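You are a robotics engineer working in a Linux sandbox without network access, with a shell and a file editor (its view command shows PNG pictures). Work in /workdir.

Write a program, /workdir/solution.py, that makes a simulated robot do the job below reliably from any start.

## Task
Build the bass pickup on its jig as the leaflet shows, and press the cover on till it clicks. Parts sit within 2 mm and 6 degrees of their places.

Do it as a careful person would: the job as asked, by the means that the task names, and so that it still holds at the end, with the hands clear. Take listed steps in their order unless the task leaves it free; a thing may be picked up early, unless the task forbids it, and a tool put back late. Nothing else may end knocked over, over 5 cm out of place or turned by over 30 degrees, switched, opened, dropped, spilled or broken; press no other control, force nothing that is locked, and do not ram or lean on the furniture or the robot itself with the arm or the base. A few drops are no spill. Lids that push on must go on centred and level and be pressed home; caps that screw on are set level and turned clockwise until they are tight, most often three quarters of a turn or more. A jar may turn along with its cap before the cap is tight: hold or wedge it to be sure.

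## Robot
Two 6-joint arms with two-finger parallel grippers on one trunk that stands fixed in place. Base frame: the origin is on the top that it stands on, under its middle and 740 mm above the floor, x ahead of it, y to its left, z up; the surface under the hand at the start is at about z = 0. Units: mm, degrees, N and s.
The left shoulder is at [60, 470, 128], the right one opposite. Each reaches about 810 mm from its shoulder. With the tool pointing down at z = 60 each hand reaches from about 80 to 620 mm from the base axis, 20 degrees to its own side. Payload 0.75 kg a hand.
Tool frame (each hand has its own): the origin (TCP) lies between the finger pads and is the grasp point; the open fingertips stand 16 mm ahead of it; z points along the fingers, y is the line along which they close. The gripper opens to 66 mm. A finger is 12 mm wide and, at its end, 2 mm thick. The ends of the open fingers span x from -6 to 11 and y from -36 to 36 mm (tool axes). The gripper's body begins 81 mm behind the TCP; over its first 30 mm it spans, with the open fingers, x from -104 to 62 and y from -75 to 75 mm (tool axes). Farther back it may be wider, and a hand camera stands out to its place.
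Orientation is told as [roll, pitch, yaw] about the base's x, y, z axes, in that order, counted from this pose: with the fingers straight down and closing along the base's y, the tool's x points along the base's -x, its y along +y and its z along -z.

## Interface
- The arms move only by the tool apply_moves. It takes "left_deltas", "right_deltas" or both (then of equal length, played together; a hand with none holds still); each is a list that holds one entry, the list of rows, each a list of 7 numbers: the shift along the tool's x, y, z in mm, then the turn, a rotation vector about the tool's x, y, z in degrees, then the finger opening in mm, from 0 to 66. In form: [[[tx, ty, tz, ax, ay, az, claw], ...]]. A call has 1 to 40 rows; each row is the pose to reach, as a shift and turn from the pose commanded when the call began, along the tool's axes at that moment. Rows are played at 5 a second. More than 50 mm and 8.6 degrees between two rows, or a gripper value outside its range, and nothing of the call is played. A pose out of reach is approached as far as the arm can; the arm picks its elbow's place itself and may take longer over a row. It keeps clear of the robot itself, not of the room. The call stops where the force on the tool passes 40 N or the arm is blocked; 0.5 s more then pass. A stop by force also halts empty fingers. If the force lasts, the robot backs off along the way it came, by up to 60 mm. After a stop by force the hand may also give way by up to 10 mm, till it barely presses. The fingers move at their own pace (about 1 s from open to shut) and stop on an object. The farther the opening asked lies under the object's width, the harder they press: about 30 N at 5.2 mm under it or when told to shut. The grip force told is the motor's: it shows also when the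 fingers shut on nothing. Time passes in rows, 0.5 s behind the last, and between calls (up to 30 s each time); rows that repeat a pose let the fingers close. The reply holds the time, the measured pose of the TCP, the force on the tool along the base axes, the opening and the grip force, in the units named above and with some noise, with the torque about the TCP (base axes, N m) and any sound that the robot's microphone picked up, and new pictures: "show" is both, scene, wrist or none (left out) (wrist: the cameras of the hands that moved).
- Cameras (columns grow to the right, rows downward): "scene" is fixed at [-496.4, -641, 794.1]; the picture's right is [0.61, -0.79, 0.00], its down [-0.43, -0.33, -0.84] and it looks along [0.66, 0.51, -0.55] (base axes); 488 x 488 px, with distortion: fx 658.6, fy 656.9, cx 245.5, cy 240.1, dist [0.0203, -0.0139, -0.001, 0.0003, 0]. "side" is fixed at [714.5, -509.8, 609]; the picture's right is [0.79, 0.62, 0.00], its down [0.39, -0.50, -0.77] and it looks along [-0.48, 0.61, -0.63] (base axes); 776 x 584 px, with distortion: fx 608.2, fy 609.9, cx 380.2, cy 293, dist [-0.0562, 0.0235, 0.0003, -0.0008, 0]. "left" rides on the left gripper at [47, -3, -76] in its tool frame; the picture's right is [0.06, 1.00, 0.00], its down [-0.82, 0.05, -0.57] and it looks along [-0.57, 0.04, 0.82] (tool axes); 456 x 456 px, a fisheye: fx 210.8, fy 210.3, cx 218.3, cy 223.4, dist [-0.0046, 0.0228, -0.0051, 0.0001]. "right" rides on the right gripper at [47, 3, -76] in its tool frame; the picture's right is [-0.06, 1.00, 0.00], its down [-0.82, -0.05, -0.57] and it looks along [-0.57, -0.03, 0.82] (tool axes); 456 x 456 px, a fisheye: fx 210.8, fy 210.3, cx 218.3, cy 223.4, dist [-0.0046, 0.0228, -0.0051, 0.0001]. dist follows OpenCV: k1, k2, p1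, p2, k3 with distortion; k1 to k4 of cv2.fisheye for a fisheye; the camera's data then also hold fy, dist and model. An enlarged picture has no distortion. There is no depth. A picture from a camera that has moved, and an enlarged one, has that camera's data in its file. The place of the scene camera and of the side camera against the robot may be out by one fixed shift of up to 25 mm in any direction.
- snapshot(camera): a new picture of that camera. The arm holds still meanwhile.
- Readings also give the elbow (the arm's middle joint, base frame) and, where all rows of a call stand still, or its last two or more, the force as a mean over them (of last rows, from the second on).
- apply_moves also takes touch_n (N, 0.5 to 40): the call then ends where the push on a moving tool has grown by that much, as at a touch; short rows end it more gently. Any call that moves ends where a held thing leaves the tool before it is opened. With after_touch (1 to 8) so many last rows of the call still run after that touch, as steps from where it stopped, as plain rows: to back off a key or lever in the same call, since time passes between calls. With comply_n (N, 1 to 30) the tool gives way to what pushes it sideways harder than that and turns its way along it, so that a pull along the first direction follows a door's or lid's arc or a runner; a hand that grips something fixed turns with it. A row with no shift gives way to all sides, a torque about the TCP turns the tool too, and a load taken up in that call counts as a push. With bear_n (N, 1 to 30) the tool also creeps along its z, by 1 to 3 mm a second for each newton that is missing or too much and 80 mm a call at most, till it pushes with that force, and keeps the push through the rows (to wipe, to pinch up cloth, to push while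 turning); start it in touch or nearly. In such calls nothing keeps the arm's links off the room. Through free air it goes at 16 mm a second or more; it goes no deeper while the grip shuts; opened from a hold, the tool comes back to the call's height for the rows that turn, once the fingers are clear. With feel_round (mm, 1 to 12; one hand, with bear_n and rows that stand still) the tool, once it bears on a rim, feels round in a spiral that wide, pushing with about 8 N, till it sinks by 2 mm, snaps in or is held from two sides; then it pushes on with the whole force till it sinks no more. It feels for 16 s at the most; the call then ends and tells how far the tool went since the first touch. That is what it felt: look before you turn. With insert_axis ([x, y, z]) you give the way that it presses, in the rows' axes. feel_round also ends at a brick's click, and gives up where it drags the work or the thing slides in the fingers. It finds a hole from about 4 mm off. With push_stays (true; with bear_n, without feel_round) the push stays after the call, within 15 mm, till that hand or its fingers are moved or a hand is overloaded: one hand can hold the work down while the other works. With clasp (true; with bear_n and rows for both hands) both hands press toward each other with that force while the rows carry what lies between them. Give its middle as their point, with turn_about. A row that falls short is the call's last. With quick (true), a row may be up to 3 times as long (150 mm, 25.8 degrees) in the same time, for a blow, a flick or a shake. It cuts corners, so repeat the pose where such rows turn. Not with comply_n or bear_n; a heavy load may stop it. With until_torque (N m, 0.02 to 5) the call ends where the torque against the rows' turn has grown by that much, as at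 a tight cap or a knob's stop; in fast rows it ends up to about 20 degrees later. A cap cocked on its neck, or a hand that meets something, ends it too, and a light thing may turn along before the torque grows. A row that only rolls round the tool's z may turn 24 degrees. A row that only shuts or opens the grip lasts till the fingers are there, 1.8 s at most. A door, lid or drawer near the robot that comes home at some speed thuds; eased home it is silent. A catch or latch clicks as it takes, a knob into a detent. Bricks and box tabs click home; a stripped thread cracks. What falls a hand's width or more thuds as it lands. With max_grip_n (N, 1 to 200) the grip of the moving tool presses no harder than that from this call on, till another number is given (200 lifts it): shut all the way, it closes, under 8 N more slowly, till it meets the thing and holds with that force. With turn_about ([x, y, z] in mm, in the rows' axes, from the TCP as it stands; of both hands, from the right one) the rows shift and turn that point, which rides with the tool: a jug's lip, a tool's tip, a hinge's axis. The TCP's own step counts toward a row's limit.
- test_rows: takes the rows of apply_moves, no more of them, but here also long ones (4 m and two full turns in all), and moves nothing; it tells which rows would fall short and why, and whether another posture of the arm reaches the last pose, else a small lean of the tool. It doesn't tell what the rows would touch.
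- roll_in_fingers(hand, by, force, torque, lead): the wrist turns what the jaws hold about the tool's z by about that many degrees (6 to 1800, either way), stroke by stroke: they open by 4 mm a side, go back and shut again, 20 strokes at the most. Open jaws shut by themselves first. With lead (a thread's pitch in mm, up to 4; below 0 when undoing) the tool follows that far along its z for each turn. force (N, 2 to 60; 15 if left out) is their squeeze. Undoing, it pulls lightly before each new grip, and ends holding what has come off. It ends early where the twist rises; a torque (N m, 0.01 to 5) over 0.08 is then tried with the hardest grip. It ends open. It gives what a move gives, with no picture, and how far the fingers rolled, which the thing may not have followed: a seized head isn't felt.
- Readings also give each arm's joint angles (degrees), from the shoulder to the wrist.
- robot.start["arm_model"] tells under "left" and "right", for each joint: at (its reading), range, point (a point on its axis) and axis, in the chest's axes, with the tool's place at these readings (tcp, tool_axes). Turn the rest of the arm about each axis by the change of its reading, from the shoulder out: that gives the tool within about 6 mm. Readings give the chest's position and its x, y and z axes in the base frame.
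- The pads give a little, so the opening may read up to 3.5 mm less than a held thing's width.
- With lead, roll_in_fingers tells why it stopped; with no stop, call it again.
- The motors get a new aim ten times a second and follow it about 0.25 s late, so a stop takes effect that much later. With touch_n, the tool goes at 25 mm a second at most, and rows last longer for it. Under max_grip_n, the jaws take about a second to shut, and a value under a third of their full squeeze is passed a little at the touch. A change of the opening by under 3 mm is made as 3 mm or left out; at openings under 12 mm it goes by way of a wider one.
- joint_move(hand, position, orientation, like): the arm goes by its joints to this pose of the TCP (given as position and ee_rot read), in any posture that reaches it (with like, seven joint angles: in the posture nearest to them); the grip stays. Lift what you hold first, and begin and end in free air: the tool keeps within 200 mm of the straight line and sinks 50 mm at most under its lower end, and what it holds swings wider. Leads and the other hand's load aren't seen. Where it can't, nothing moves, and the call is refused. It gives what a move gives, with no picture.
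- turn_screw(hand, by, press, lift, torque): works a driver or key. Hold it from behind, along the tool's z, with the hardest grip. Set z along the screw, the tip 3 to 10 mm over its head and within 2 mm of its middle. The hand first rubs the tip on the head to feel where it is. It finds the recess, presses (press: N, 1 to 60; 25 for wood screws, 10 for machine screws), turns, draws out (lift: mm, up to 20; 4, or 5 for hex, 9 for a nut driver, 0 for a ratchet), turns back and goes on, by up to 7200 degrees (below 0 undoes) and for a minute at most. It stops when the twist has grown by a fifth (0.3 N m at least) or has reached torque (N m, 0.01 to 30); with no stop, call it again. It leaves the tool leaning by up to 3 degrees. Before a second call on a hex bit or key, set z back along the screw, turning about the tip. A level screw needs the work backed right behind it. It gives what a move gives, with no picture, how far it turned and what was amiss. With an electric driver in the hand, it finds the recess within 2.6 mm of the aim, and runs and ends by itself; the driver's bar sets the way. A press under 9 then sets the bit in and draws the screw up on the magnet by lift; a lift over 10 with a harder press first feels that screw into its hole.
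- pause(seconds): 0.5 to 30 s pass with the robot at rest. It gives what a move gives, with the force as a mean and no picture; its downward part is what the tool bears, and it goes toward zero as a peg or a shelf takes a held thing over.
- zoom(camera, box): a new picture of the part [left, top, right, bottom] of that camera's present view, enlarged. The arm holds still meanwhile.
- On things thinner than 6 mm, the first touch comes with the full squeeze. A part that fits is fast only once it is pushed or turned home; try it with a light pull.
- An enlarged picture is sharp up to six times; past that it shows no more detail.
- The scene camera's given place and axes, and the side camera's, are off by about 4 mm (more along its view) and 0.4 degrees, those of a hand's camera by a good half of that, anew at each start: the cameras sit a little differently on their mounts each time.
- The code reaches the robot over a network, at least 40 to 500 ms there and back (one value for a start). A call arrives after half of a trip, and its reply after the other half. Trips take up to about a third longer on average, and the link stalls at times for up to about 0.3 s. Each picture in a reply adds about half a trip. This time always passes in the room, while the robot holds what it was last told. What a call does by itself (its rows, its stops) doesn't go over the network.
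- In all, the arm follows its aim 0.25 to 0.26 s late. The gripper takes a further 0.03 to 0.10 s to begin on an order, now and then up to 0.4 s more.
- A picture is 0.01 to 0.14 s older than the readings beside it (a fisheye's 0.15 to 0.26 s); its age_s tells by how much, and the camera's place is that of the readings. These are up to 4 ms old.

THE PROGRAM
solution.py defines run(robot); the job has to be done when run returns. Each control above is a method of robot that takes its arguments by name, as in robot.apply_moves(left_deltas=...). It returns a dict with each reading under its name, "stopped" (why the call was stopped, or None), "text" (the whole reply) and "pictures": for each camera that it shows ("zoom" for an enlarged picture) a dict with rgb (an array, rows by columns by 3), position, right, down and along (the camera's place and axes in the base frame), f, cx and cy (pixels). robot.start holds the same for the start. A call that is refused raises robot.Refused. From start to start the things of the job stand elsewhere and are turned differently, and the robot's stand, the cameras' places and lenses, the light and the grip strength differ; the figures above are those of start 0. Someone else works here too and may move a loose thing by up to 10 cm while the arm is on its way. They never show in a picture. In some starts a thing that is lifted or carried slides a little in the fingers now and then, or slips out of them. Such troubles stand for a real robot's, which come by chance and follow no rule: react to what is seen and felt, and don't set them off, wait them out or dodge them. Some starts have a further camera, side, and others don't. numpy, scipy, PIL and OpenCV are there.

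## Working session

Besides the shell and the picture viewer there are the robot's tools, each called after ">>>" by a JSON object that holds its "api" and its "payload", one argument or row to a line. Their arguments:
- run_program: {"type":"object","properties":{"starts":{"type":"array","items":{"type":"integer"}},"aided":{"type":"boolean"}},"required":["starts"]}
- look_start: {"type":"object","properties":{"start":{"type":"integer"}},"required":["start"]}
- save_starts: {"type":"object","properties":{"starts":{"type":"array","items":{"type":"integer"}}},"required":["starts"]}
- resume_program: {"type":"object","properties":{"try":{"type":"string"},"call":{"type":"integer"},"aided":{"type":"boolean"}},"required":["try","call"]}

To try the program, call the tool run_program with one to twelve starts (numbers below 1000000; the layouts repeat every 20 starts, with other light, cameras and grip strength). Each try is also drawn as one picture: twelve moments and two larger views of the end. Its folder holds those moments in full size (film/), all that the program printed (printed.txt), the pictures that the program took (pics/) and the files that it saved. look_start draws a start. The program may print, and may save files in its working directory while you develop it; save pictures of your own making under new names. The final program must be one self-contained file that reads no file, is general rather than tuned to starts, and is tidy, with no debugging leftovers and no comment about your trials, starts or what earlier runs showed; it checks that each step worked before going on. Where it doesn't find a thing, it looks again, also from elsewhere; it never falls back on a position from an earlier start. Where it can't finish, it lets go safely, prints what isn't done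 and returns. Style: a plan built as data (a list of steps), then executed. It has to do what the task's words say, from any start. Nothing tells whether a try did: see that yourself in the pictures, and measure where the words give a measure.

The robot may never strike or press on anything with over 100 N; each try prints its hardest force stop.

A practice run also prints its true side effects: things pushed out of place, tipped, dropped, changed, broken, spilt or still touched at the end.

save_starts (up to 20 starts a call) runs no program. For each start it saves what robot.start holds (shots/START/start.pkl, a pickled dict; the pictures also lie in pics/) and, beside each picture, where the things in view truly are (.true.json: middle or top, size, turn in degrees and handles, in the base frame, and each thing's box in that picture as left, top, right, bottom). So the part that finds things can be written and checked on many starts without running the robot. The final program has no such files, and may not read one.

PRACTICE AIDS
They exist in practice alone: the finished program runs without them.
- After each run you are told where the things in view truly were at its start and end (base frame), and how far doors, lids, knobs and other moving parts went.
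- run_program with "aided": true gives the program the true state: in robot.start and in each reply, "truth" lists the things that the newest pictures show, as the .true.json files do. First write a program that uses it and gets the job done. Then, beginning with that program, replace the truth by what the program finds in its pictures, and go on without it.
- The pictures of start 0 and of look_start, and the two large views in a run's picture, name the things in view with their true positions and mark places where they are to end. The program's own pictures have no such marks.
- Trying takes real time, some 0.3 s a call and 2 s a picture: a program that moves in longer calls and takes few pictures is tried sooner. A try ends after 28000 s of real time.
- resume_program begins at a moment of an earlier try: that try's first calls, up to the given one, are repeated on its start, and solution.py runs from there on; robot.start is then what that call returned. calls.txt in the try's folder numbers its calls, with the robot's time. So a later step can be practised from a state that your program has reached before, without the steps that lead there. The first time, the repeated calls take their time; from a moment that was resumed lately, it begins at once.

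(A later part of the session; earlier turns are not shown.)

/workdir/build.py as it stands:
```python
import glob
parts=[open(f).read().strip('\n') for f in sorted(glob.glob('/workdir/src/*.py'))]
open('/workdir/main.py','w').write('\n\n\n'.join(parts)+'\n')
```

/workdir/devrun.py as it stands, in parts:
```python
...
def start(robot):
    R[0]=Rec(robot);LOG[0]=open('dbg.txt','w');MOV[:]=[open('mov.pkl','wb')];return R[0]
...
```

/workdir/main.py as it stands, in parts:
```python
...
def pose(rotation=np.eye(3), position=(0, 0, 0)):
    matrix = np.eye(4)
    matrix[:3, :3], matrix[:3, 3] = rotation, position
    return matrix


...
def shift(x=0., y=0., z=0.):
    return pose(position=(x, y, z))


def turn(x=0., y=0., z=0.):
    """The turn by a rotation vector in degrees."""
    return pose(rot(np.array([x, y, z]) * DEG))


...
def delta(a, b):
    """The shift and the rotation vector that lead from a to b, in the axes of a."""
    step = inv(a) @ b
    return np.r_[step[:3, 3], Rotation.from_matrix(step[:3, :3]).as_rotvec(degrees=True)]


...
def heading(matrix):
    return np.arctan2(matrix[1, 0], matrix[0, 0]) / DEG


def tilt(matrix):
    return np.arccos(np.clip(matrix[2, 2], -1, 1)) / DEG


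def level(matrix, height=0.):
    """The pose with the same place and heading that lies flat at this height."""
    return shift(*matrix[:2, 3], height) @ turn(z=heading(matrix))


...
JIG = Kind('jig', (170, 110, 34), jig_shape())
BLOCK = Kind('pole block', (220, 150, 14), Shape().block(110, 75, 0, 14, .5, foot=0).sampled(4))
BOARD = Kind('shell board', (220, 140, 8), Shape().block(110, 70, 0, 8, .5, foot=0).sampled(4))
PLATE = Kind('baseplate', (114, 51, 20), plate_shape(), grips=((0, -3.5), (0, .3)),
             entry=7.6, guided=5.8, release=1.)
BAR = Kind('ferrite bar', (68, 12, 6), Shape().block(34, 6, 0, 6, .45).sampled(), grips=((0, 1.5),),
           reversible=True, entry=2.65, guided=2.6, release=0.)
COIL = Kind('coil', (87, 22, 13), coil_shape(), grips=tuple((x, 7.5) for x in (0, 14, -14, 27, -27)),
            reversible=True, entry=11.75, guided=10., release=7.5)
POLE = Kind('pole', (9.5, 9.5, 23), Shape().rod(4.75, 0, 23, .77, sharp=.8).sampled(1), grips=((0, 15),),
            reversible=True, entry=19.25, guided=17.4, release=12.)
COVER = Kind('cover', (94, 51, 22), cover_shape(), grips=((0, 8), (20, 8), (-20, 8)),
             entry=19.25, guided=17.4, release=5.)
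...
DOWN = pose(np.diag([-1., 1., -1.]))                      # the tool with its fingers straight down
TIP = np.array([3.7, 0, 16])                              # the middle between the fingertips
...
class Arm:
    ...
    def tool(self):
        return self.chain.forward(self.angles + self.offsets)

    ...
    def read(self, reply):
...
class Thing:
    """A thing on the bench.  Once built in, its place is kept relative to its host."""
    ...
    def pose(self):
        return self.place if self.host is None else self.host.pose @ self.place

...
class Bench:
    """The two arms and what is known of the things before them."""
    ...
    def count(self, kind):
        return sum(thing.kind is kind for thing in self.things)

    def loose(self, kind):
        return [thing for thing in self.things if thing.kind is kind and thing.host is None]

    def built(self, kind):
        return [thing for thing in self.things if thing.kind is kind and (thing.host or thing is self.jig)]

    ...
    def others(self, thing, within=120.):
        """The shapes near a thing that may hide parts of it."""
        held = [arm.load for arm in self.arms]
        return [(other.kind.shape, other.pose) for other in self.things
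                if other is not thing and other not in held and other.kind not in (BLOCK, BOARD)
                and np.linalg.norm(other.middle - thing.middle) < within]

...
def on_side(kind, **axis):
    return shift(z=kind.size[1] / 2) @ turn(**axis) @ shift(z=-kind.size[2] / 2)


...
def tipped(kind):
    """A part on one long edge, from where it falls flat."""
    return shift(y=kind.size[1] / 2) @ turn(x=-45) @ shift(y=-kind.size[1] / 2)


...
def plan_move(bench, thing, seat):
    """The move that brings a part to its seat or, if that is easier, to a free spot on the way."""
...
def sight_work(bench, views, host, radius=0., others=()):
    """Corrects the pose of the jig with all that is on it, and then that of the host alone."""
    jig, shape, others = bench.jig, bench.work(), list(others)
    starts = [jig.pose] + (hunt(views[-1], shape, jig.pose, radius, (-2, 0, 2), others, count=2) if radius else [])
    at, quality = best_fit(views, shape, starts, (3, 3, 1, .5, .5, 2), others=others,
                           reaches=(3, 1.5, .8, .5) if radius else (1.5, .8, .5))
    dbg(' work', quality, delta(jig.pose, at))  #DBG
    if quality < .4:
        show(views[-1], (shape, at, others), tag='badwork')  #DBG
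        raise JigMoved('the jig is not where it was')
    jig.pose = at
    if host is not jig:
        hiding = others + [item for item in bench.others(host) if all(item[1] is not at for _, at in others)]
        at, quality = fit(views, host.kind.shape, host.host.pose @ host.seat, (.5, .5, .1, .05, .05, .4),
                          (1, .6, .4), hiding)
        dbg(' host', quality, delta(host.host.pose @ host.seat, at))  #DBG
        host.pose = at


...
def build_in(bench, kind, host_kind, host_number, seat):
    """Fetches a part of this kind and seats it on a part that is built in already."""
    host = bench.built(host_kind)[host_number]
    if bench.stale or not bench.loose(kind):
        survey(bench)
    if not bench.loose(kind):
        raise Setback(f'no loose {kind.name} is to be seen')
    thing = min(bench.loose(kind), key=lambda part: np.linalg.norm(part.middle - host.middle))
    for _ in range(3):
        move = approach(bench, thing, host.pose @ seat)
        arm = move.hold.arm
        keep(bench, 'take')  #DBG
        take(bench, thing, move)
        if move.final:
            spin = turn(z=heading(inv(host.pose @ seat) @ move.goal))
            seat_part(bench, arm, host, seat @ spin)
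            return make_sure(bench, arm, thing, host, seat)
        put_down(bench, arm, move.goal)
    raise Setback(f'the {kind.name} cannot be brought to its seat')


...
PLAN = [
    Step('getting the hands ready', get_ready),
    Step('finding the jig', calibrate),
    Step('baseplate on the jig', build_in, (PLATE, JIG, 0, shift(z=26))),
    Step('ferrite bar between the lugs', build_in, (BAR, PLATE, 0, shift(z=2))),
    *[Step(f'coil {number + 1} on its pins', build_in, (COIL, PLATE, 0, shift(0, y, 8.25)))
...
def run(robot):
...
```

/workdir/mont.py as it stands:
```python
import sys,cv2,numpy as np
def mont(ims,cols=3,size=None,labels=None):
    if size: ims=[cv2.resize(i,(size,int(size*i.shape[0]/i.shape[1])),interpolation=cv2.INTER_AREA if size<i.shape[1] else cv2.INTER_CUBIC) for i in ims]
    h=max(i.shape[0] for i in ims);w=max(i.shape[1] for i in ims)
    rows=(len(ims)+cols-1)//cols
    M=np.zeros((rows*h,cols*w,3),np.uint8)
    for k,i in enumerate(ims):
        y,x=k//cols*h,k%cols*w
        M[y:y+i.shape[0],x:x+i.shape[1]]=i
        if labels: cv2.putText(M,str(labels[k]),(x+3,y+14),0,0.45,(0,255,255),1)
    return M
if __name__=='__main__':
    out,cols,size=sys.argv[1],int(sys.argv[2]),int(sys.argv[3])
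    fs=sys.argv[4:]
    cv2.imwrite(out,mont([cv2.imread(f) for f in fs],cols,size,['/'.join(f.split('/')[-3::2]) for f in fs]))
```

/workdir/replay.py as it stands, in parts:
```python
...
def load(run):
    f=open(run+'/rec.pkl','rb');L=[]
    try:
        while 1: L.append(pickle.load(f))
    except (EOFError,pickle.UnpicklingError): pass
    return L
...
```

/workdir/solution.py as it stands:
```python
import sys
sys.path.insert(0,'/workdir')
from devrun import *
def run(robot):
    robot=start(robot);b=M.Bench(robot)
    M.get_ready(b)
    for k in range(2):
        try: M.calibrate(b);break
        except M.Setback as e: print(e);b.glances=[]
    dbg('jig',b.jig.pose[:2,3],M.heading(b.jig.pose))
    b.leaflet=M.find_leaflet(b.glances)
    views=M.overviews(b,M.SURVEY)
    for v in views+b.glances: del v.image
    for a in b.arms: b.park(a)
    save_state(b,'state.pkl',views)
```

```bash
cd /workdir && python - <<'E'
def sub(f,a,b,n=1):
    s=open(f).read(); assert s.count(a)>=1,(f,a); open(f,'w').write(s.replace(a,b,n))
sub('src/k_seating.py','''        hiding = others + [item for item in bench.others(host) if all(item[1] is not at for _, at in others)]
''','')
sub('src/k_seating.py','(1, .6, .4), hiding)','(1, .6, .4), others + bench.others(host))')
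sub('src/l_job.py','''    if not bench.loose(kind):
        raise''','''    if not bench.loose(kind):
        bench.vacant.clear()
        raise''')
E
cat > plan0.py <<'E'
import sys,json,glob,pickle,time
from devrun import *
from main import *
class Rb: pass
def scene(s):
    T={}
    for f in glob.glob(f'shots/{s}/pics/*.true.json'):
        for t in json.load(open(f))['things']: T[(t['name'],tuple(t['centre']))]=t
    r=Rb();r.start=pickle.load(open(f'shots/{s}/start.pkl','rb'));b=Bench(r)
    K={'brass baseplate':PLATE,'ferrite bar':BAR,'copper coil':COIL,'steel pole':POLE,'pickup cover':COVER,'pole block':BLOCK,'shell board':BOARD,'pickup jig':JIG}
    for t in T.values():
        if 'leaflet' in t['name']: b.leaflet=shift(*t['centre'][:2])@turn(z=t['yaw']+90)@shift(-96.5);continue
        k=K[t['name']];at=shift(*t['centre'][:2],t['foot_top_z'][0])@turn(z=t['yaw']+(90 if k in(BLOCK,BOARD) else 0))
        if t['tilt']>45: at=at@(on_side(k,y=90) if k is POLE else on_side(k,x=90))
        elif t['tilt']>0: at=shift(*t['centre'])@turn(z=t['yaw'])@turn(y=t['tilt'])@shift(z=-k.size[2]/2)
        b.things.append(Thing(k,at))
        if k is JIG: b.jig=b.things[-1]
    return b
if __name__=='__main__':
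  for s in map(int,sys.argv[1:]):
    b=scene(s);log=[];M.dbg=lambda *a:log.append(a);out='%d jig %s %.0f:'%(s,b.jig.pose[:2,3],heading(b.jig.pose));t0=time.time()
    for st in PLAN[2:-1]:
        k,hk,n,seat=st.arguments;host=b.built(hk)[n]
        th=min(b.loose(k),key=lambda p:np.linalg.norm(p.middle-host.middle))
        out+=' '+k.name[:4]
        for i in range(3):
            try: m=plan_move(b,th,host.pose@seat)
            except Setback as e: out+=' FAIL';b.things.append(th);break
            d=delta(DOWN,m.hold.tool@shift(*TIP))
            out+=':%s%.0f'%(m.hold.arm.hand[0].upper(),m.cost)+('/%.0f'%d[4] if abs(d[4])>1 else '')+('x%.0f'%d[0] if abs(d[0])>1 else '')+('o%.0f'%(m.opening-m.hold.width) if m.opening-m.hold.width<10 else '')
            if m.final: break
            th.pose=level(m.goal@inv(tipped(k)) if tilt(m.goal)>20 else m.goal);out+='->%s'%th.pose[:2,3].round().astype(int)
        th.host,th.seat,th.place=host,seat,seat
    print(out,'%.0fs'%(time.time()-t0),flush=True)
E
python build.py; (python plan0.py 0 1 2 3 4 5 6 7 8 9 > /tmp/a.txt 2>&1 & python plan0.py 10 11 12 13 14 15 16 17 18 19 > /tmp/b.txt 2>&1; wait; cat /tmp/a.txt /tmp/b.txt)
```

```text
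0 jig [287.  44.] 171: base:L0 ferr:L0 coil:R3 coil:R7/-20 pole:R3/-10 pole:R2/-10 pole:R2/-10 pole:R2/-10 pole:R3/-20 pole:R3/-20 pole:R3/-20 pole:R3/-20 cove:L0 11s
1 jig [302.  42.] -82: base:L0 ferr:L0 coil:R3/-20 coil:R3/-20 pole:R4/-20 pole:L3/-10 pole:R3/-20 pole:R2/-10 pole:R3/-20 pole:R3/-20 pole:R2/-10 pole:R2/-10 cove:L0 6s
2 jig [220.  40.] -90: base:L0 ferr:L0 coil:R2/-10 coil:L38->[120 150]:L0 pole:L2/-10 pole:R2/-10 pole:R1 pole:R0 pole:R3/-10 pole:R2/-10 pole:R1 pole:R0 cove:L0 10s
3 jig [239.  53.] 129: base:L0 ferr:L0 coil:R3 coil:R5/-10 pole:R1 pole:R2/-10 pole:R2/-10 pole:R3/-10 pole:R2/-10 pole:R3/-10 pole:R10/-20 pole:R3/-20 cove:L0 5s
4 jig [210.  76.] 12: base:L0 ferr:L0 coil:R6/-20 coil:R4 pole:R3/-20 pole:R3/-20 pole:R3/-20 pole:R4/-20 pole:R2/-10 pole:R2/-10 pole:R8/-10 pole:R4/-20 cove:L0 5s
5 jig [249.  26.] -64: base:L0 ferr:L0 coil:R2/-10 coil:R31->[145 -50]:L1 pole:R2/-10 pole:R1 pole:R34/50 pole:R0 pole:R3/-20 pole:R2/-10 pole:R2/-10 pole:R1 cove:L0 12s
6 jig [267.  57.] -64: base:L0 ferr:L0 coil:R4/-20 coil:R42->[170 -25]:L0 pole:L3/-20 pole:R3/-20 pole:L27/50 pole:R3/-10 pole:R3/-20 pole:R3/-20 pole:R2/-10 pole:R2/-10 cove:L0 8s
7 jig [349.  45.] 33: base:L0 ferr:L0 coil:R5/-20 coil:R4/-20 pole:R3/-20 pole:R3/-20 pole:L4/-30 pole:R4/-30 pole:R3/-10 pole:R3/-20 pole:R4/-20 pole:R4/-30 cove:L0 5s
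8 jig [295. -14.] 110: base:L2/-10 ferr:L2/-10 coil:R0 coil:R2/10 pole:R3/-10 pole:R54/50o5 pole:R0 pole:R2/-10 pole:R0 pole:R0 pole:R1 pole:R46/50 cove:L2/-10 9s
9 jig [287.  39.] -168: base:L0 ferr:L0 coil:R3/-10 coil:R4/-20 pole:R3/-20 pole:R2/-10 pole:L2/-10 pole:R2/-10 pole:R4/-20 pole:R3/-20 pole:R46/50 pole:R2/-10 cove:L0 7s
10 jig [288.  85.] 177: base:L0 ferr:L0 coil:R9/-30 coil:R26->[245 -25]:L0 pole:L3/-10 pole:R4/-20 pole:L3/-20 pole:R3/-20 pole:R4/-30 pole:R4/-30 pole:R33/50 pole:R4/-30 cove:L0 11s
11 jig [267.  -2.] -170: base:L0 ferr:L0 coil:R0 coil:R1 pole:R1 pole:R0 pole:R0 pole:R0 pole:R2/-10 pole:R1 pole:R0 pole:R0 cove:L0 5s
12 jig [374.  16.] -90: base:L2/-10 ferr:L2/-10 coil:R4/-20 coil:R4/-10 pole:R4/-30 pole:R4/-20 pole:R3/-20 pole:R3/-20 pole:R4/-20 pole:R3/-20 pole:R3/-20 pole:R2/-10 cove:L3/-10 6s
13 jig [228. -20.] -135: base:L0 ferr:L0 coil:R0 coil:R0 pole:R0 pole:R0 pole:R0 pole:R0 pole:R0 pole:R0 pole:R43/50 pole:R0 cove:L0 5s
14 jig [275.  25.] -98: base:L0 ferr:L0 coil:R2/-10 coil:R2/-10 pole:R3/-20 pole:R2/-10 pole:R2/-10 pole:R0 pole:R3/-20 pole:R2/-10 pole:R1 pole:R29/50 cove:L0 5s
15 jig [263.  21.] 5: base:L0 ferr:L0 coil:R2 coil:R1 pole:R1 pole:R2/-10 pole:R2/-10 pole:R2/-10 pole:R0 pole:R0 pole:R1 pole:R4/-10 cove:L0 6s
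16 jig [237.  42.] 53: base:L0 ferr:L0 coil:R2/-10 coil:R2/-10 pole:R0 pole:R2/-10 pole:R2/-10 pole:R3/-20 pole:R0 pole:R1 pole:R2/-10 pole:R3/-20 cove:L0 6s
17 jig [348.  23.] -33: base:L1 ferr:L1 coil:R26->[245 -25]:L2/-10 coil:R7 pole:R3/-20 pole:L3/-10 pole:R3/-10 pole:R3/-10 pole:R4/-20 pole:R3/-20 pole:R3/-20 pole:R3/-20 cove:L2/-10 10s
18 jig [346.  52.] -64: base:L0 ferr:L0 coil:R7/-30 coil:R6/-30 pole:R5/-30 pole:L4/-30 pole:L3/-10 pole:R3/-20 pole:L4/-20 pole:R4/-20 pole:R3/-20 pole:R3/-20 cove:L0 7s
19 jig [220.  40.] -90: base:L0 ferr:L0 coil:R2/-10 coil:R2/-10 pole:R3/-20 pole:L3 pole:R1 pole:R0 pole:R3/-10 pole:R2/-10 pole:R45/50 pole:R0 cove:L0 13s
```

```bash
cd /workdir && cat > solution.py <<'E'
import sys
sys.path.insert(0,'/workdir')
from devrun import *
def run(robot):
    M.run(start(robot))
E
```

```text
(no output)
```

>>> {"api": "run_program", "payload": {
  "starts": [3,5]
}}

```text
start 3: the program ran to its end; ended at 966 s after 490 calls; force stops 0; side effects: none; picture: runs/017_start3/film.png
truly, at the start (base frame, mm): pickup jig middle [239.0, 53.0, 17.0], turned 129.0 degrees; brass baseplate middle [265.0, 240.0, 26.0], turned -90.0 degrees; ferrite bar middle [325.0, 240.0, 19.0], turned -90.0 degrees; copper coil middle [348.0, -165.0, 21.0], turned -90.0 degrees; copper coil middle [229.0, -251.0, 18.0], turned -107.0 degrees; steel pole middle [274.0, -77.0, 12.0], turned -25.0 degrees; steel pole middle [311.0, -78.0, 12.0], turned 176.0 degrees; steel pole middle [438.0, -201.0, 12.0], turned -162.0 degrees; steel pole middle [443.0, -252.0, 12.0], turned -42.0 degrees; steel pole middle [292.0, -111.0, 18.0], turned -90.0 degrees; steel pole middle [345.0, -79.0, 12.0], turned 27.0 degrees; steel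 pole middle [292.0, -183.0, 18.0], turned -90.0 degrees; steel pole middle [292.0, -219.0, 18.0], turned -90.0 degrees; pickup cover middle [448.0, 305.0, 16.0], turned -19.0 degrees; pickup leaflet middle [569.0, -8.0, 133.0], turned -93.0 degrees; pole block middle [320.0, -165.0, 7.0], turned -90.0 degrees
truly, at the end (base frame, mm): pickup jig middle [239.0, 53.0, 17.0], turned 129.0 degrees; brass baseplate middle [239.0, 53.0, 36.0], turned 129.0 degrees; ferrite bar middle [239.0, 54.0, 31.0], turned -51.0 degrees; copper coil middle [348.0, -165.0, 21.0], turned -90.0 degrees; copper coil middle [229.0, -251.0, 18.0], turned -107.0 degrees; steel pole middle [274.0, -77.0, 12.0], turned -25.0 degrees; steel pole middle [311.0, -78.0, 12.0], turned 176.0 degrees; steel pole middle [438.0, -201.0, 12.0], turned -162.0 degrees; steel pole middle [443.0, -252.0, 12.0], turned -42.0 degrees; steel pole middle [292.0, -111.0, 18.0], turned -90.0 degrees; steel pole middle [345.0, -79.0, 12.0], turned 27.0 degrees; steel pole middle [292.0, -183.0, 18.0], turned -90.0 degrees; steel pole middle [292.0, -219.0, 18.0], turned -90.0 degrees; pickup cover middle [448.0, 305.0, 16.0], turned -19.0 degrees; shell board middle [320.0, 240.0, 8.0], turned -90.0 degrees; pole block middle [320.0, -165.0, 7.0], turned -90.0 degrees
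ferrite bar between the lugs: the fingers did not get the ferrite bar
ferrite bar between the lugs: the ferrite bar does not lie on its seat
ferrite bar between the lugs: the ferrite bar does not lie on its seat
ferrite bar between the lugs: the ferrite bar does not lie on its seat
ferrite bar between the lugs: the ferrite bar does not lie on its seat
ferrite bar between the lugs: the ferrite bar does not lie on its seat
Not done: ferrite bar between the lugs; coil 1 on its pins; coil 2 on its pins; pole 1 in coil 1; pole 2 in coil 1; pole 3 in coil 1; pole 4 in coil 1; pole 1 in coil 2; pole 2 in coil 2; pole 3 in coil 2; pole 4 in coil 2; cover over the coils; pressing the cover home

start 5: the program ran to its end; ended at 688 s after 321 calls; force stops 0; side effects: pu pole6 is still touched; picture: runs/017_start5/film.png
truly, at the start (base frame, mm): pickup jig middle [249.0, 26.0, 17.0], turned -64.0 degrees; brass baseplate middle [266.0, 223.0, 26.0], turned -81.0 degrees; ferrite bar middle [326.0, 233.0, 19.0], turned -81.0 degrees; copper coil middle [369.0, -264.0, 11.0], turned -175.0 degrees; copper coil middle [403.0, -165.0, 21.0], turned -90.0 degrees; steel pole middle [250.0, -111.0, 18.0], turned -90.0 degrees; steel pole middle [202.0, -200.0, 12.0], turned -9.0 degrees; steel pole middle [245.0, -252.0, 12.0], turned 96.0 degrees; steel pole middle [441.0, -222.0, 12.0], turned -78.0 degrees; steel pole middle [292.0, -111.0, 18.0], turned -90.0 degrees; steel pole middle [292.0, -147.0, 18.0], turned -90.0 degrees; steel pole middle [365.0, -64.0, 5.0], turned 3.0 degrees; steel pole middle [292.0, -219.0, 18.0], turned -90.0 degrees; pickup cover middle [394.0, 216.0, 19.0], turned 76.0 degrees; pole block middle [320.0, -165.0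, 7.0], turned -90.0 degrees; shell board middle [321.0, 232.0, 8.0], turned -81.0 degrees
truly, at the end (base frame, mm): pickup jig middle [249.0, 26.0, 17.0], turned -64.0 degrees; brass baseplate middle [249.0, 25.0, 36.0], turned 116.0 degrees; ferrite bar middle [249.0, 26.0, 31.0], turned 116.0 degrees; copper coil middle [260.0, 30.0, 41.0], turned -64.0 degrees; copper coil middle [239.0, 20.0, 41.0], turned 116.0 degrees; steel pole middle [272.0, 4.0, 40.0], turned 118.0 degrees; steel pole middle [202.0, -200.0, 12.0], turned -9.0 degrees; steel pole middle [245.0, -252.0, 12.0], turned 96.0 degrees; steel pole middle [441.0, -222.0, 12.0], turned -78.0 degrees; steel pole middle [292.0, -111.0, 18.0], turned -90.0 degrees; steel pole middle [292.0, -147.0, 18.0], turned -90.0 degrees; steel pole middle [265.0, 17.0, 103.0], turned -109.0 degrees; steel pole middle [292.0, -219.0, 18.0], turned -90.0 degrees; pickup cover middle [394.0, 216.0, 19.0], turned 76.0 degrees; pole block middle [320.0, -165.0, 7.0], turned -90.0 degrees; shell board middle [321.0, 232.0, 8.0], turned -81.0 degrees
pole 2 in coil 1: the pole does not go onto its seat
pole 2 in coil 1: the left arm has no free way
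pole 2 in coil 1: the left arm has no free way
pole 2 in coil 1: the left arm has no free way
pole 2 in coil 1: the left arm has no free way
pole 2 in coil 1: the left arm has no free way
taking the hands clear: the left arm has no free way
taking the hands clear: the left arm has no free way
taking the hands clear: the left arm has no free way
taking the hands clear: the left arm has no free way
taking the hands clear: the left arm has no free way
taking the hands clear: the left arm has no free way
Not done: pole 2 in coil 1; pole 3 in coil 1; pole 4 in coil 1; pole 1 in coil 2; pole 2 in coil 2; pole 3 in coil 2; pole 4 in coil 2; cover over the coils; pressing the cover home
```

```bash
cd /workdir; grep -v -E "  work|  host|found" runs/017_start3/dbg.txt | cut -c1-190 | head -70
```

```text
[5 13s] mount left 0.97 [ 0.67  1.49 -4.  ]
[8 22s] mount right 0.95 [-0.9   0.9   1.88]
[8 22s] DONE getting the hands ready
[10 27s] leaflet 0.57 [478. -28.] -6.0
[32 77s] leaflet 0.76 [478. -32.] -4.5
[48 109s] cal [-0.32  0.09 -0.1   0.44  1.17  2.22 -0.09 -0.33 -0.01] [-0.66 -0.02  0.2   1.31  0.42 -1.85  0.12 -0.11 -0.01] rms [0.39 0.39 0.17 0.17 0.08 0.03] 11
[48 109s] leaflet 0.87 [474.   0.] -3.0
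[48 109s] DONE finding the jig
[97 182s] PLAN baseplate left cost 0.0 final True tool [0.  0.  3.5 0.  0.  0. ] open 61 from [263.17 239.81  25.02] to [238.    52.24  26.  ]
[100 212s] measure baseplate 0.77 [-0.29 -0.02  0.2  -0.44  0.34  0.03]
[105 221s] at grasp [ 0.62 -0.16  0.59  0.03  0.15  0.03]
[106 223s] closed 50.0 [ 0.72 -0.16  0.69  0.03  0.15  0.03]
[110 232s]  held 0.73 [-0.39  0.25  0.46  0.52 -0.06 -0.14] f 237.3
[110 232s] sight [ 0.15  2.2  27.71  0.42  0.14  0.28] F [-0.2 -1.9  1.6]
[112 234s]  held 0.71 [ 0.02  0.08  0.13 -0.01 -0.03  0.09] f 230.7
[112 234s] sight [-0.37  0.7  11.81  0.3  -0.07  0.22] F [ 0.5 -1.5  2.1]
[114 236s]  held 0.73 [ 0.01 -0.04  0.03  0.15 -0.   -0.03] f 220.4
[114 236s] sight [-0.17 -0.05  2.81  0.24  0.02  0.11] F [ 0.1 -2.7  2.3]
[114 236s] IN baseplate 0
[119 244s] CHECK baseplate 0.72 [ 0.14 -0.26  0.42 -0.1  -0.44 -0.03]
[119 244s] DONE baseplate on the jig
[120 246s] PLAN ferrite bar left cost 0.0 final True tool [ 0.   0.  -1.5  0.   0.   0. ] open 22 from [322.98 239.88  18.32] to [237.52  53.3   28.07]
[122 252s] measure ferrite bar 0.8 [-0.72 -0.52 -0.3  -0.85  0.92 -0.03]
[127 260s] at grasp [ 0.5  -0.55 -3.33  0.48  0.28 -0.03]
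[127 260s] closed 22.4 [ 0.5  -0.55 -3.33  0.48  0.28 -0.03]
[128 262s] SETBACK ferrite bar between the lugs the fingers did not get the ferrite bar
[129 265s] PLAN ferrite bar left cost 0.0 final True tool [ 0.   0.  -1.5  0.   0.   0. ] open 22 from [323.45 239.22  17.99] to [237.52  53.3   28.07]
[131 272s] measure ferrite bar 0.78 [-1.52  0.1  -1.16  0.33 -2.07 -0.09]
[133 276s] at grasp [ 0.32  0.69  0.49  0.13 -0.02 -0.18]
[134 278s] closed 10.8 [ 0.13  0.6   0.8   0.14 -0.02 -0.08]
[138 284s]  held 0.88 [1.54 0.42 0.58 0.47 2.56 0.01] f 415.8
[138 284s] sight [ 2.32  2.06 28.95  0.48  2.47  0.17] F [ 1.1 -0.9  3.1]
[141 288s]  held 0.88 [-0.05 -0.01  0.13  0.39  0.21 -0.03] f 422.6
[141 288s] sight [-0.03  0.23  6.99  0.45 -0.2  -0.06] F [ 0.2 -0.7  2.4]
[143 290s]  held 0.81 [-0.17 -0.03  0.25 -0.02 -0.9  -0.05] f 421.9
[143 290s] sight [-0.59  0.48  1.28 -0.04 -1.07  0.02] F [ 0.1 -2.1  9.9]
[143 290s] IN ferrite bar 0
[148 298s] CHECK ferrite bar 0.83 [-1.34  0.04 -2.53  0.23  4.79 -0.09]
[148 298s] SETBACK ferrite bar between the lugs the ferrite bar does not lie on its seat
[197 374s] PLAN ferrite bar left cost 35.25 final True tool [ 0.   0.  -1.5  0.   0.   0. ] open 22 from [236.77  53.51  30.3 ] to [237.4   53.11  28.33]
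[200 412s] measure ferrite bar 0.86 [ 0.68  0.61 -0.84  4.04 -0.91  0.02]
[205 421s] at grasp [-0.73 -0.14 -1.02 -0.06 -0.32  0.05]
[206 424s] closed 10.8 [-0.76 -1.08 -1.11  0.24 -0.31 -0.04]
[210 427s]  held 0.89 [ 0.38  0.43  0.95  0.09  1.57 -0.04] f 428.4
[210 427s] sight [-0.5   0.68 27.73  0.3   1.68 -0.01] F [-3.   9.8 -0.1]
[214 433s]  held 0.86 [-0.   -0.01 -0.04 -0.03  0.1  -0.04] f 423.1
[214 433s] sight [-0.68 -0.06  6.46  0.1   0.12  0.02] F [-3.2 10.  -0.1]
[216 435s]  held 0.8 [-0.09 -0.03 -0.44  0.06 -1.8  -0.02] f 411.7
[216 435s] sight [-0.37 -0.14 -1.21 -0.19 -1.67 -0.12] F [ 0.7 -1.9  6.8]
[216 435s] IN ferrite bar 0
[221 443s] CHECK ferrite bar 0.86 [-1.6  -0.22 -2.92  0.52  4.72  0.05]
[221 443s] SETBACK ferrite bar between the lugs the ferrite bar does not lie on its seat
[298 571s] PLAN ferrite bar left cost 36.35 final True tool [ 0.   0.  -1.5  0.   0.   0. ] open 22 from [237.36  53.85  29.22] to [236.96  53.13  28.17]
[301 609s] measure ferrite bar 0.88 [ 0.7  -0.27 -0.46 -0.29 -1.22  0.03]
[306 617s] at grasp [-0.74 -0.5  -1.84  0.23 -0.28  0.08]
[307 619s] closed 10.8 [-0.81 -1.83 -1.75  0.25 -0.49  0.27]
[311 623s]  held 0.89 [ 0.45  0.42  1.43 -0.47  1.18 -0.24] f 426.5
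[311 623s] sight [-0.47  2.55 27.28 -1.09  1.13 -0.15] F [-3.7  8.7 -0.3]
[313 626s]  held 0.85 [-0.01 -0.06 -0.14 -0.16 -0.23 -0.04] f 424.1
[313 626s] sight [-0.84 -0.1   6.58  0.43 -0.35 -0.53] F [ 1.  -0.2  2.4]
[315 628s]  held 0.86 [ 0.13 -0.   -0.5   0.2  -0.85 -0.62] f 411.7
[315 628s] sight [ 0.34  0.23 -1.27  0.76 -1.16 -0.39] F [-0.9  2.5  5. ]
[315 628s] IN ferrite bar 0
[320 636s] CHECK ferrite bar 0.8 [-0.17 -0.14 -1.17  0.63  5.84  0.08]
[328 649s] CHECK ferrite bar 0.75 [-0.3  -0.13 -1.14  0.85  4.95  0.32]
[335 660s] CHECK ferrite bar 0.83 [-1.45 -0.17 -2.73 -0.4   4.87  0.28]
[335 660s] SETBACK ferrite bar between the lugs the ferrite bar does not lie on its seat
[384 734s] PLAN ferrite bar left cost 19.58 final True tool [ 0.   0.  -1.5  0.   0.   0. ] open 22 from [236.78  53.87  30.65] to [237.65  53.05  28.2 ]
[387 772s] measure ferrite bar 0.89 [ 0.95  0.28 -1.19  0.32 -2.   -0.56]
[392 780s] at grasp [-0.29  0.07 -1.09  0.09 -0.14 -0.08]
```

```bash
cd /workdir && grep -v -E "  work|  host|found" runs/017_start5/dbg.txt | cut -c1-190 | head -150
```

```text
[5 12s] mount left 0.97 [ 0.53 -1.92  3.96]
[8 21s] mount right 0.97 [ 3.2   0.59 -4.51]
[8 21s] DONE getting the hands ready
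[10 26s] leaflet 0.49 [490.  16.] 3.0
[32 76s] leaflet 0.41 [486.  16.] 4.5
[44 95s] cross right 9.36 180 130
[47 102s] cross right 8.04 180 130
[52 120s] cal [-1.29 -1.04  0.67  2.96  1.05 -5.36  0.06  0.12  0.02] [ 1.37  0.06  0.17 -2.61 -1.03  1.72 -0.08  0.16  0.01] rms [0.36 0.44 0.29 0.18 0.16 0.07] 12
[52 120s] leaflet 0.78 [474.  12.] 0.0
[52 120s] DONE finding the jig
[101 196s] PLAN baseplate left cost 0.0 final True tool [0.  0.  3.5 0.  0.  0. ] open 61 from [261.89 222.23  26.  ] to [247.23  24.92  26.  ]
[104 226s] measure baseplate 0.76 [0.67 1.   0.33 0.67 0.65 1.14]
[109 235s] at grasp [-0.68  0.53  0.29  0.01 -0.23 -0.02]
[110 237s] closed 50.1 [-0.01  0.74 -0.2   0.02 -0.13 -0.02]
[114 246s]  held 0.74 [-0.16  0.34  0.49  0.18  0.13 -0.02] f 255.9
[114 246s] sight [ 0.53 -0.43 26.32  0.21  0.11  0.2 ] F [ 0.1 -2.1  2.8]
[116 249s]  held 0.75 [-0.02 -0.02  0.01  0.04 -0.02 -0.  ] f 253.3
[116 249s] sight [ 0.58  0.33 10.9   0.05  0.01  0.11] F [-0.7  0.7  2.7]
[118 251s]  held 0.77 [-0.01  0.01  0.07 -0.04  0.32 -0.02] f 251.2
[118 251s] sight [ 0.94 -0.16  7.12 -0.27  0.45 -0.12] F [ 0.9 -1.1  8. ]
[122 261s]  held 0.74 [ 0.   -0.03  0.06 -0.04  0.45 -0.02] f 240.8
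[122 261s] sight [ 0.42  0.18  1.39 -0.18  0.67 -0.1 ] F [-0.2  0.1 -1.9]
[122 261s] IN baseplate 0
[127 268s] CHECK baseplate 0.76 [ 0.17  0.06  0.51 -0.12 -0.56 -0.29]
[127 268s] DONE baseplate on the jig
[127 268s] PLAN ferrite bar left cost 0.0 final True tool [ 0.   0.  -1.5  0.   0.   0. ] open 22 from [320.74 231.55  20.12] to [247.91  25.52  28.46]
[129 276s] measure ferrite bar 0.78 [ 2.26  0.58 -3.21 -0.41 -0.92 -0.08]
[131 280s] at grasp [ 0.19  0.3  -0.04 -0.23 -0.04  0.16]
[132 282s] closed 10.8 [ 0.15 -0.34  0.69  0.06 -0.07 -0.05]
[136 292s]  held 0.91 [-0.2   0.34  1.93 -0.53  1.4   0.03] f 448.7
[136 292s] sight [ 0.44  0.14 30.05 -0.4   1.24  0.26] F [ 0.7 -2.5  3.7]
[138 294s]  held 0.88 [-0.06 -0.03  0.19 -0.35  0.4   0.02] f 445.8
[138 294s] sight [-0.3  -0.71  7.2  -0.52  0.58  0.06] F [ 1.5 -2.6  3.2]
[140 297s]  held 0.89 [-0.03 -0.02  0.15 -0.11  0.12 -0.02] f 442.7
[140 297s] sight [-0.18 -0.61  2.52  0.05 -0.07 -0.04] F [0.2 0.9 8.9]
[140 297s] IN ferrite bar 0
[145 305s] CHECK ferrite bar 0.82 [-0.09 -0.17  0.03  0.53  3.95  0.26]
[145 305s] DONE ferrite bar between the lugs
[145 305s] PLAN coil right cost 0.29 final True tool [ 0.   0.  -7.5  0.   0.   0. ] open 32 from [ 402.6  -164.82   19.16] to [237.72  19.28  34.66]
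[148 315s] measure coil 0.93 [ 0.61  0.19  0.64 -0.45  0.73  0.28]
[150 319s] at grasp [ 0.06 -0.29 -0.13 -0.13  0.07 -0.03]
[151 322s] closed 21.4 [ 0.52  0.3   1.96 -0.04  0.16 -0.04]
[155 331s]  held 0.9 [-0.49 -0.02 -0.23 -0.49 -0.21  0.  ] f 337.3
[155 331s] sight [ 1.15 -0.47 26.74 -0.86 -0.22  0.54] F [ -5.6 -12.2  -2. ]
[157 333s]  held 0.9 [-0.02  0.07  0.06  0.19  0.18  0.03] f 336.6
[157 333s] sight [-0.98 -0.29 15.57 -0.02  0.37  0.4 ] F [1.8 1.1 2.7]
[159 336s]  held 0.9 [ 0.01  0.01 -0.01  0.09 -0.03 -0.02] f 321.8
[159 336s] sight [ 0.29 -0.08  6.2   0.05 -0.22 -0.18] F [-2.5 -5.8  0.9]
[159 336s] IN coil 0
[164 343s] CHECK coil 0.94 [-0.3  -0.43 -0.43  0.45 -0.06 -0.01]
[164 343s] DONE coil 1 on its pins
[164 343s] PLAN coil right cost 31.12 final False tool [  0.   -5.   -6.5 -90.   -0.   -0. ] open 23 from [ 370.1  -264.18   10.16] to [147.79 -48.39   7.78]
[167 357s] measure coil 0.75 [ 9.74  0.76 -0.96  0.61 -0.04  0.58]
[167 357s] PLAN coil right cost 30.98 final False tool [  0.   -5.   -6.5 -90.   -0.   -0. ] open 23 from [ 360.32 -264.33    9.52] to [147.79 -48.39   7.78]
[169 362s] measure coil 0.76 [-12.36   0.61  -0.18  -0.24  -0.01  -0.66]
[169 362s] PLAN coil right cost 31.12 final False tool [  0.   -5.   -6.5 -90.   -0.   -0. ] open 23 from [ 372.58 -262.75    8.95] to [147.79 -48.39   7.78]
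[171 367s] measure coil 0.77 [ 0.44 -0.18  0.08  1.07  0.01 -0.39]
[176 375s] at grasp [-0.49 -0.34 -0.99  0.09 -0.15  0.12]
[177 378s] closed 12.3 [ 0.53 -0.65 -2.05  0.2   0.25  0.12]
[180 386s]  held 0.93 [ 2.75 -0.55  0.29  1.36  0.03  0.98] f 414.9
[185 397s] PLAN coil left cost 0.54 final True tool [ 0.   0.  -7.5  0.   0.   0. ] open 32 from [145.  -50.    6.5] to [256.99  29.82  34.46]
[189 415s] measure coil 0.87 [-1.47  1.42 -0.73 -0.57  0.55 -0.7 ]
[194 424s] at grasp [ 0.41 -0.38  0.96  0.08  0.18  0.14]
[195 426s] closed 21.4 [ 0.36 -0.07  0.46  0.17  0.07  0.14]
[199 431s]  held 0.79 [-0.66  0.38  0.15  0.53 -0.41 -0.05] f 379.2
[199 431s] sight [-0.36  2.52 26.87  0.57 -0.41  0.43] F [ 0.2 -0.9  2.4]
[203 437s]  held 0.81 [ 0.06  0.08 -0.03  0.24  0.09 -0.01] f 369.5
[203 437s] sight [ 1.29 -0.2  15.42  0.06 -0.07  0.01] F [ 2.7 -8.  -3.6]
[205 440s]  held 0.78 [ 0.04  0.01  0.03  0.06 -0.09 -0.06] f 362.3
[205 440s] sight [-0.1  -0.11  7.96 -0.09 -0.28 -0.02] F [-0.5 -1.2  2.6]
[205 440s] IN coil 0
[210 447s] CHECK coil 0.86 [-0.29  0.18 -0.71 -0.66 -0.38 -0.11]
[210 447s] DONE coil 2 on its pins
[210 447s] PLAN pole right cost 0.36 final True tool [  0.   0. -15.   0.   0.   0.] open 19.5 from [ 249.  -113.    17.5] to [270.88   4.78  28.72]
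[213 459s] measure pole 0.78 [ 0.59  0.38  0.08  0.09 -0.15  0.  ]
[215 463s] at grasp [ 0.27 -0.05  0.55  0.19 -0.18 -0.2 ]
[216 465s] closed 7.9 [ 0.48 -0.17  1.06  0.09 -0.08 -0.1 ]
[220 476s]  held 0.79 [-0.68  0.18  0.65  0.06 -0.05  0.05] f 774.8
[220 476s] sight [-1.79  1.29 33.95  0.06  0.11 -0.26] F [-0.5 -0.1  2.5]
[222 480s]  held 0.75 [ 0.02  0.06  0.04  0.1  -0.01  0.01] f 790.4
[222 480s] sight [-0.02 -1.56 22.49 -0.27  0.41 -0.04] F [1.1 1.6 3.3]
[224 481s]  held 0.78 [-0.02  0.01  0.07  0.01 -0.06  0.  ] f 787.9
[224 481s] sight [ 0.33 -0.87 22.4  -0.03  0.12 -0.07] F [-3.4 -8.1 -0.1]
[226 484s]  held 0.75 [-1.02  0.21  0.31  0.53  2.02  0.02] f 742.6
[226 484s] sight [-1.33  0.34 15.72 -0.06  2.08 -0.16] F [-0.3  0.4  2.9]
[226 484s] IN pole 0
[231 492s] CHECK pole 0.71 [ 0.04 -0.18  2.29  0.87  0.14  0.  ]
[238 504s] CHECK pole 0.63 [ 0.05 -0.13  1.52  0.56  0.05 -0.  ]
[238 504s] DONE pole 1 in coil 1
[238 504s] PLAN pole left cost 22.7 final True tool [  0.   0. -15.   0.  50.   0.] open 19.5 from [364.   -63.     4.75] to [260.52  21.53  28.15]
[241 519s] measure pole 0.62 [ 0.58  2.61 -3.08  4.94 -0.   -0.03]
[247 529s] at grasp [-0.89  1.13 -0.53 -0.35 -0.14 -0.  ]
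[248 531s] closed 7.9 [-1.13 -1.11 -0.4   0.03 -0.07  0.08]
[252 541s]  held 0.79 [ 1.49  0.24  3.37 -0.24  0.5  -0.14] f 859.3
[252 541s] sight [ 2.64  2.7  35.61 -0.37  0.19  0.34] F [ 0.8 -1.   4.4]
[255 545s]  held 0.76 [ 0.42 -0.34  0.45 -0.95 -0.42 -0.06] f 853.4
[255 545s] sight [ 2.02  1.22 22.73 -0.78 -1.09 -0.21] F [-0.2  0.6 -5.4]
[258 549s]  held 0.8 [-0.4   0.34 -0.28  0.92  0.57 -0.11] f 844.8
[258 549s] sight [ 0.84  2.3  21.92  1.19  0.09 -0.09] F [-0.7  5.9  1.6]
[262 553s]  held 0.8 [ 0.11  0.02  0.04 -0.05 -0.15 -0.1 ] f 832.6
[262 553s] sight [-0.49  2.56 23.67  0.2  -0.06 -0.18] F [-0.6  0.1 -5.1]
[264 556s]  held 0.79 [-0.04 -0.   -0.06  0.03 -0.01 -0.12] f 811.8
[264 556s] sight [-2.34  3.06 20.45  0.11  0.65 -0.33] F [-1.1  3.4  8.3]
[268 566s]  held 0.78 [ 0.46 -0.06  0.37 -0.33 -1.01 -0.06] f 828.0
[268 566s] sight [ 0.4   1.2  19.81  0.2  -0.34 -0.09] F [-2.2  3.1  4.7]
[271 569s]  held 0.82 [-0.03 -0.02 -0.14  0.03 -0.13 -0.05] f 825.2
[271 569s] sight [-0.28  2.16 22.38  0.38 -0.12  0.04] F [-0.4  7.4  2.1]
[274 573s]  held 0.81 [-0.05  0.01 -0.07  0.09  0.   -0.06] f 833.5
[274 573s] sight [-0.22  1.21 21.97 -0.05 -0.01  0.18] F [0.6 4.1 1.8]
[276 575s]  held 0.82 [ 0.82 -0.05  0.1  -0.12 -2.62 -0.06] f 817.1
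[276 575s] sight [ 0.2   1.13 19.58 -0.38 -2.14  0.03] F [-3.5  5.2 10.9]
[280 586s]  held 0.83 [ 1.32  0.08  0.26  0.17 -3.9  -0.03] f 805.7
[280 586s] sight [ 0.08  1.62 19.69  0.17 -3.38  0.51] F [-1.9  3.   4.8]
[283 589s]  held 0.82 [-0.06  0.03 -0.07  0.11 -0.05  0.03] f 792.0
[283 589s] sight [-0.51  1.31 22.21  0.26 -0.04  0.08] F [ 0.1 -1.7  2.9]
[285 591s]  held 0.84 [ 1.7  -0.07  1.07 -0.12 -2.3  -0.02] f 798.8
[285 591s] sight [ 0.96  0.04 19.88  0.16 -1.53  0.64] F [-3.8  6.3 11. ]
[289 601s]  held 0.81 [ 0.87  0.06 -0.29  0.13 -5.46 -0.04] f 761.4
[289 601s] sight [-0.98  0.3  19.79  0.48 -4.75  0.46] F [-2.1  3.6  5.5]
[293 606s]  held 0.8 [ 0.08  0.04  0.07  0.02  0.   -0.01] f 760.6
[293 606s] sight [-0.41  0.44 21.46 -0.28 -0.14  0.49] F [-0.3  7.8  2.1]
[295 608s]  held 0.82 [-0.27  0.01 -0.21  0.08  0.14  0.01] f 774.0
[295 608s] sight [-0.86  0.95 18.72  0.14  0.76  0.06] F [-4.2  2.4  9.4]
[299 618s]  held 0.82 [ 0.22 -0.06 -0.   -0.07 -0.99  0.  ] f 773.2
[299 618s] sight [-0.21  1.13 18.49  0.16 -0.45  0.29] F [-3.7  7.1  3.4]
[303 623s]  held 0.81 [ 0.39  0.04  0.26  0.04 -0.23  0.04] f 753.0
[303 623s] sight [-0.16  1.31 23.9   0.15 -0.28  0.09] F [ 1.1 -3.5 -6.6]
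[305 625s]  held 0.81 [-0.03 -0.02 -0.06 -0.   -0.1   0.03] f 770.0
[305 625s] sight [-0.44  1.78 18.89  0.09  0.31  0.15] F [-4.5  5.9 10.1]
[309 636s]  held 0.82 [ 0.32  0.    0.09 -0.   -0.95  0.02] f 767.7
[309 636s] sight [-0.18  1.75 19.37  0.31 -0.31 -0.14] F [-3.4  5.6  4.1]
[309 636s] SETBACK pole 2 in coil 1 the pole does not go onto its seat
[311 640s] cross left -33.62 180 130
[311 640s] SETBACK pole 2 in coil 1 the left arm has no free way
[312 645s] cross left -33.88 180 130
[312 645s] SETBACK pole 2 in coil 1 the left arm has no free way
[313 650s] cross left -33.88 180 130
[313 650s] SETBACK pole 2 in coil 1 the left arm has no free way
[314 654s] cross left -34.08 180 130
[314 654s] SETBACK pole 2 in coil 1 the left arm has no free way
[315 659s] cross left -34.12 180 130
[315 659s] SETBACK pole 2 in coil 1 the left arm has no free way
[316 664s] cross left -34.15 180 130
[316 664s] SETBACK taking the hands clear the left arm has no free way
[317 668s] cross left -36.69 180 130
[317 668s] SETBACK taking the hands clear the left arm has no free way
[318 673s] cross left -36.71 180 130
[318 673s] SETBACK taking the hands clear the left arm has no free way
[319 678s] cross left -36.87 180 130
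[319 678s] SETBACK taking the hands clear the left arm has no free way
```

```bash
cd /workdir && A=runs/017_start3; B=runs/017_start5; python mont.py v/m1.jpg 4 400 $A/o0148_check.jpg $B/o0145_check.jpg $B/o0167_measure.jpg $B/o0171_measure.jpg $B/o0231_check.jpg $B/o0241_measure.jpg $B/o0252_sight.jpg $B/o0262_sight.jpg $B/o0264_sight.jpg $B/o0285_sight.jpg $B/o0295_sight.jpg $B/o0309_sight.jpg; ls $B/film
```

```text
00_0s.png
01_26s.png
02_61s.png
03_91s.png
04_120s.png
05_151s.png
06_220s.png
07_276s.png
08_356s.png
09_443s.png
10_581s.png
11_688s.png
```

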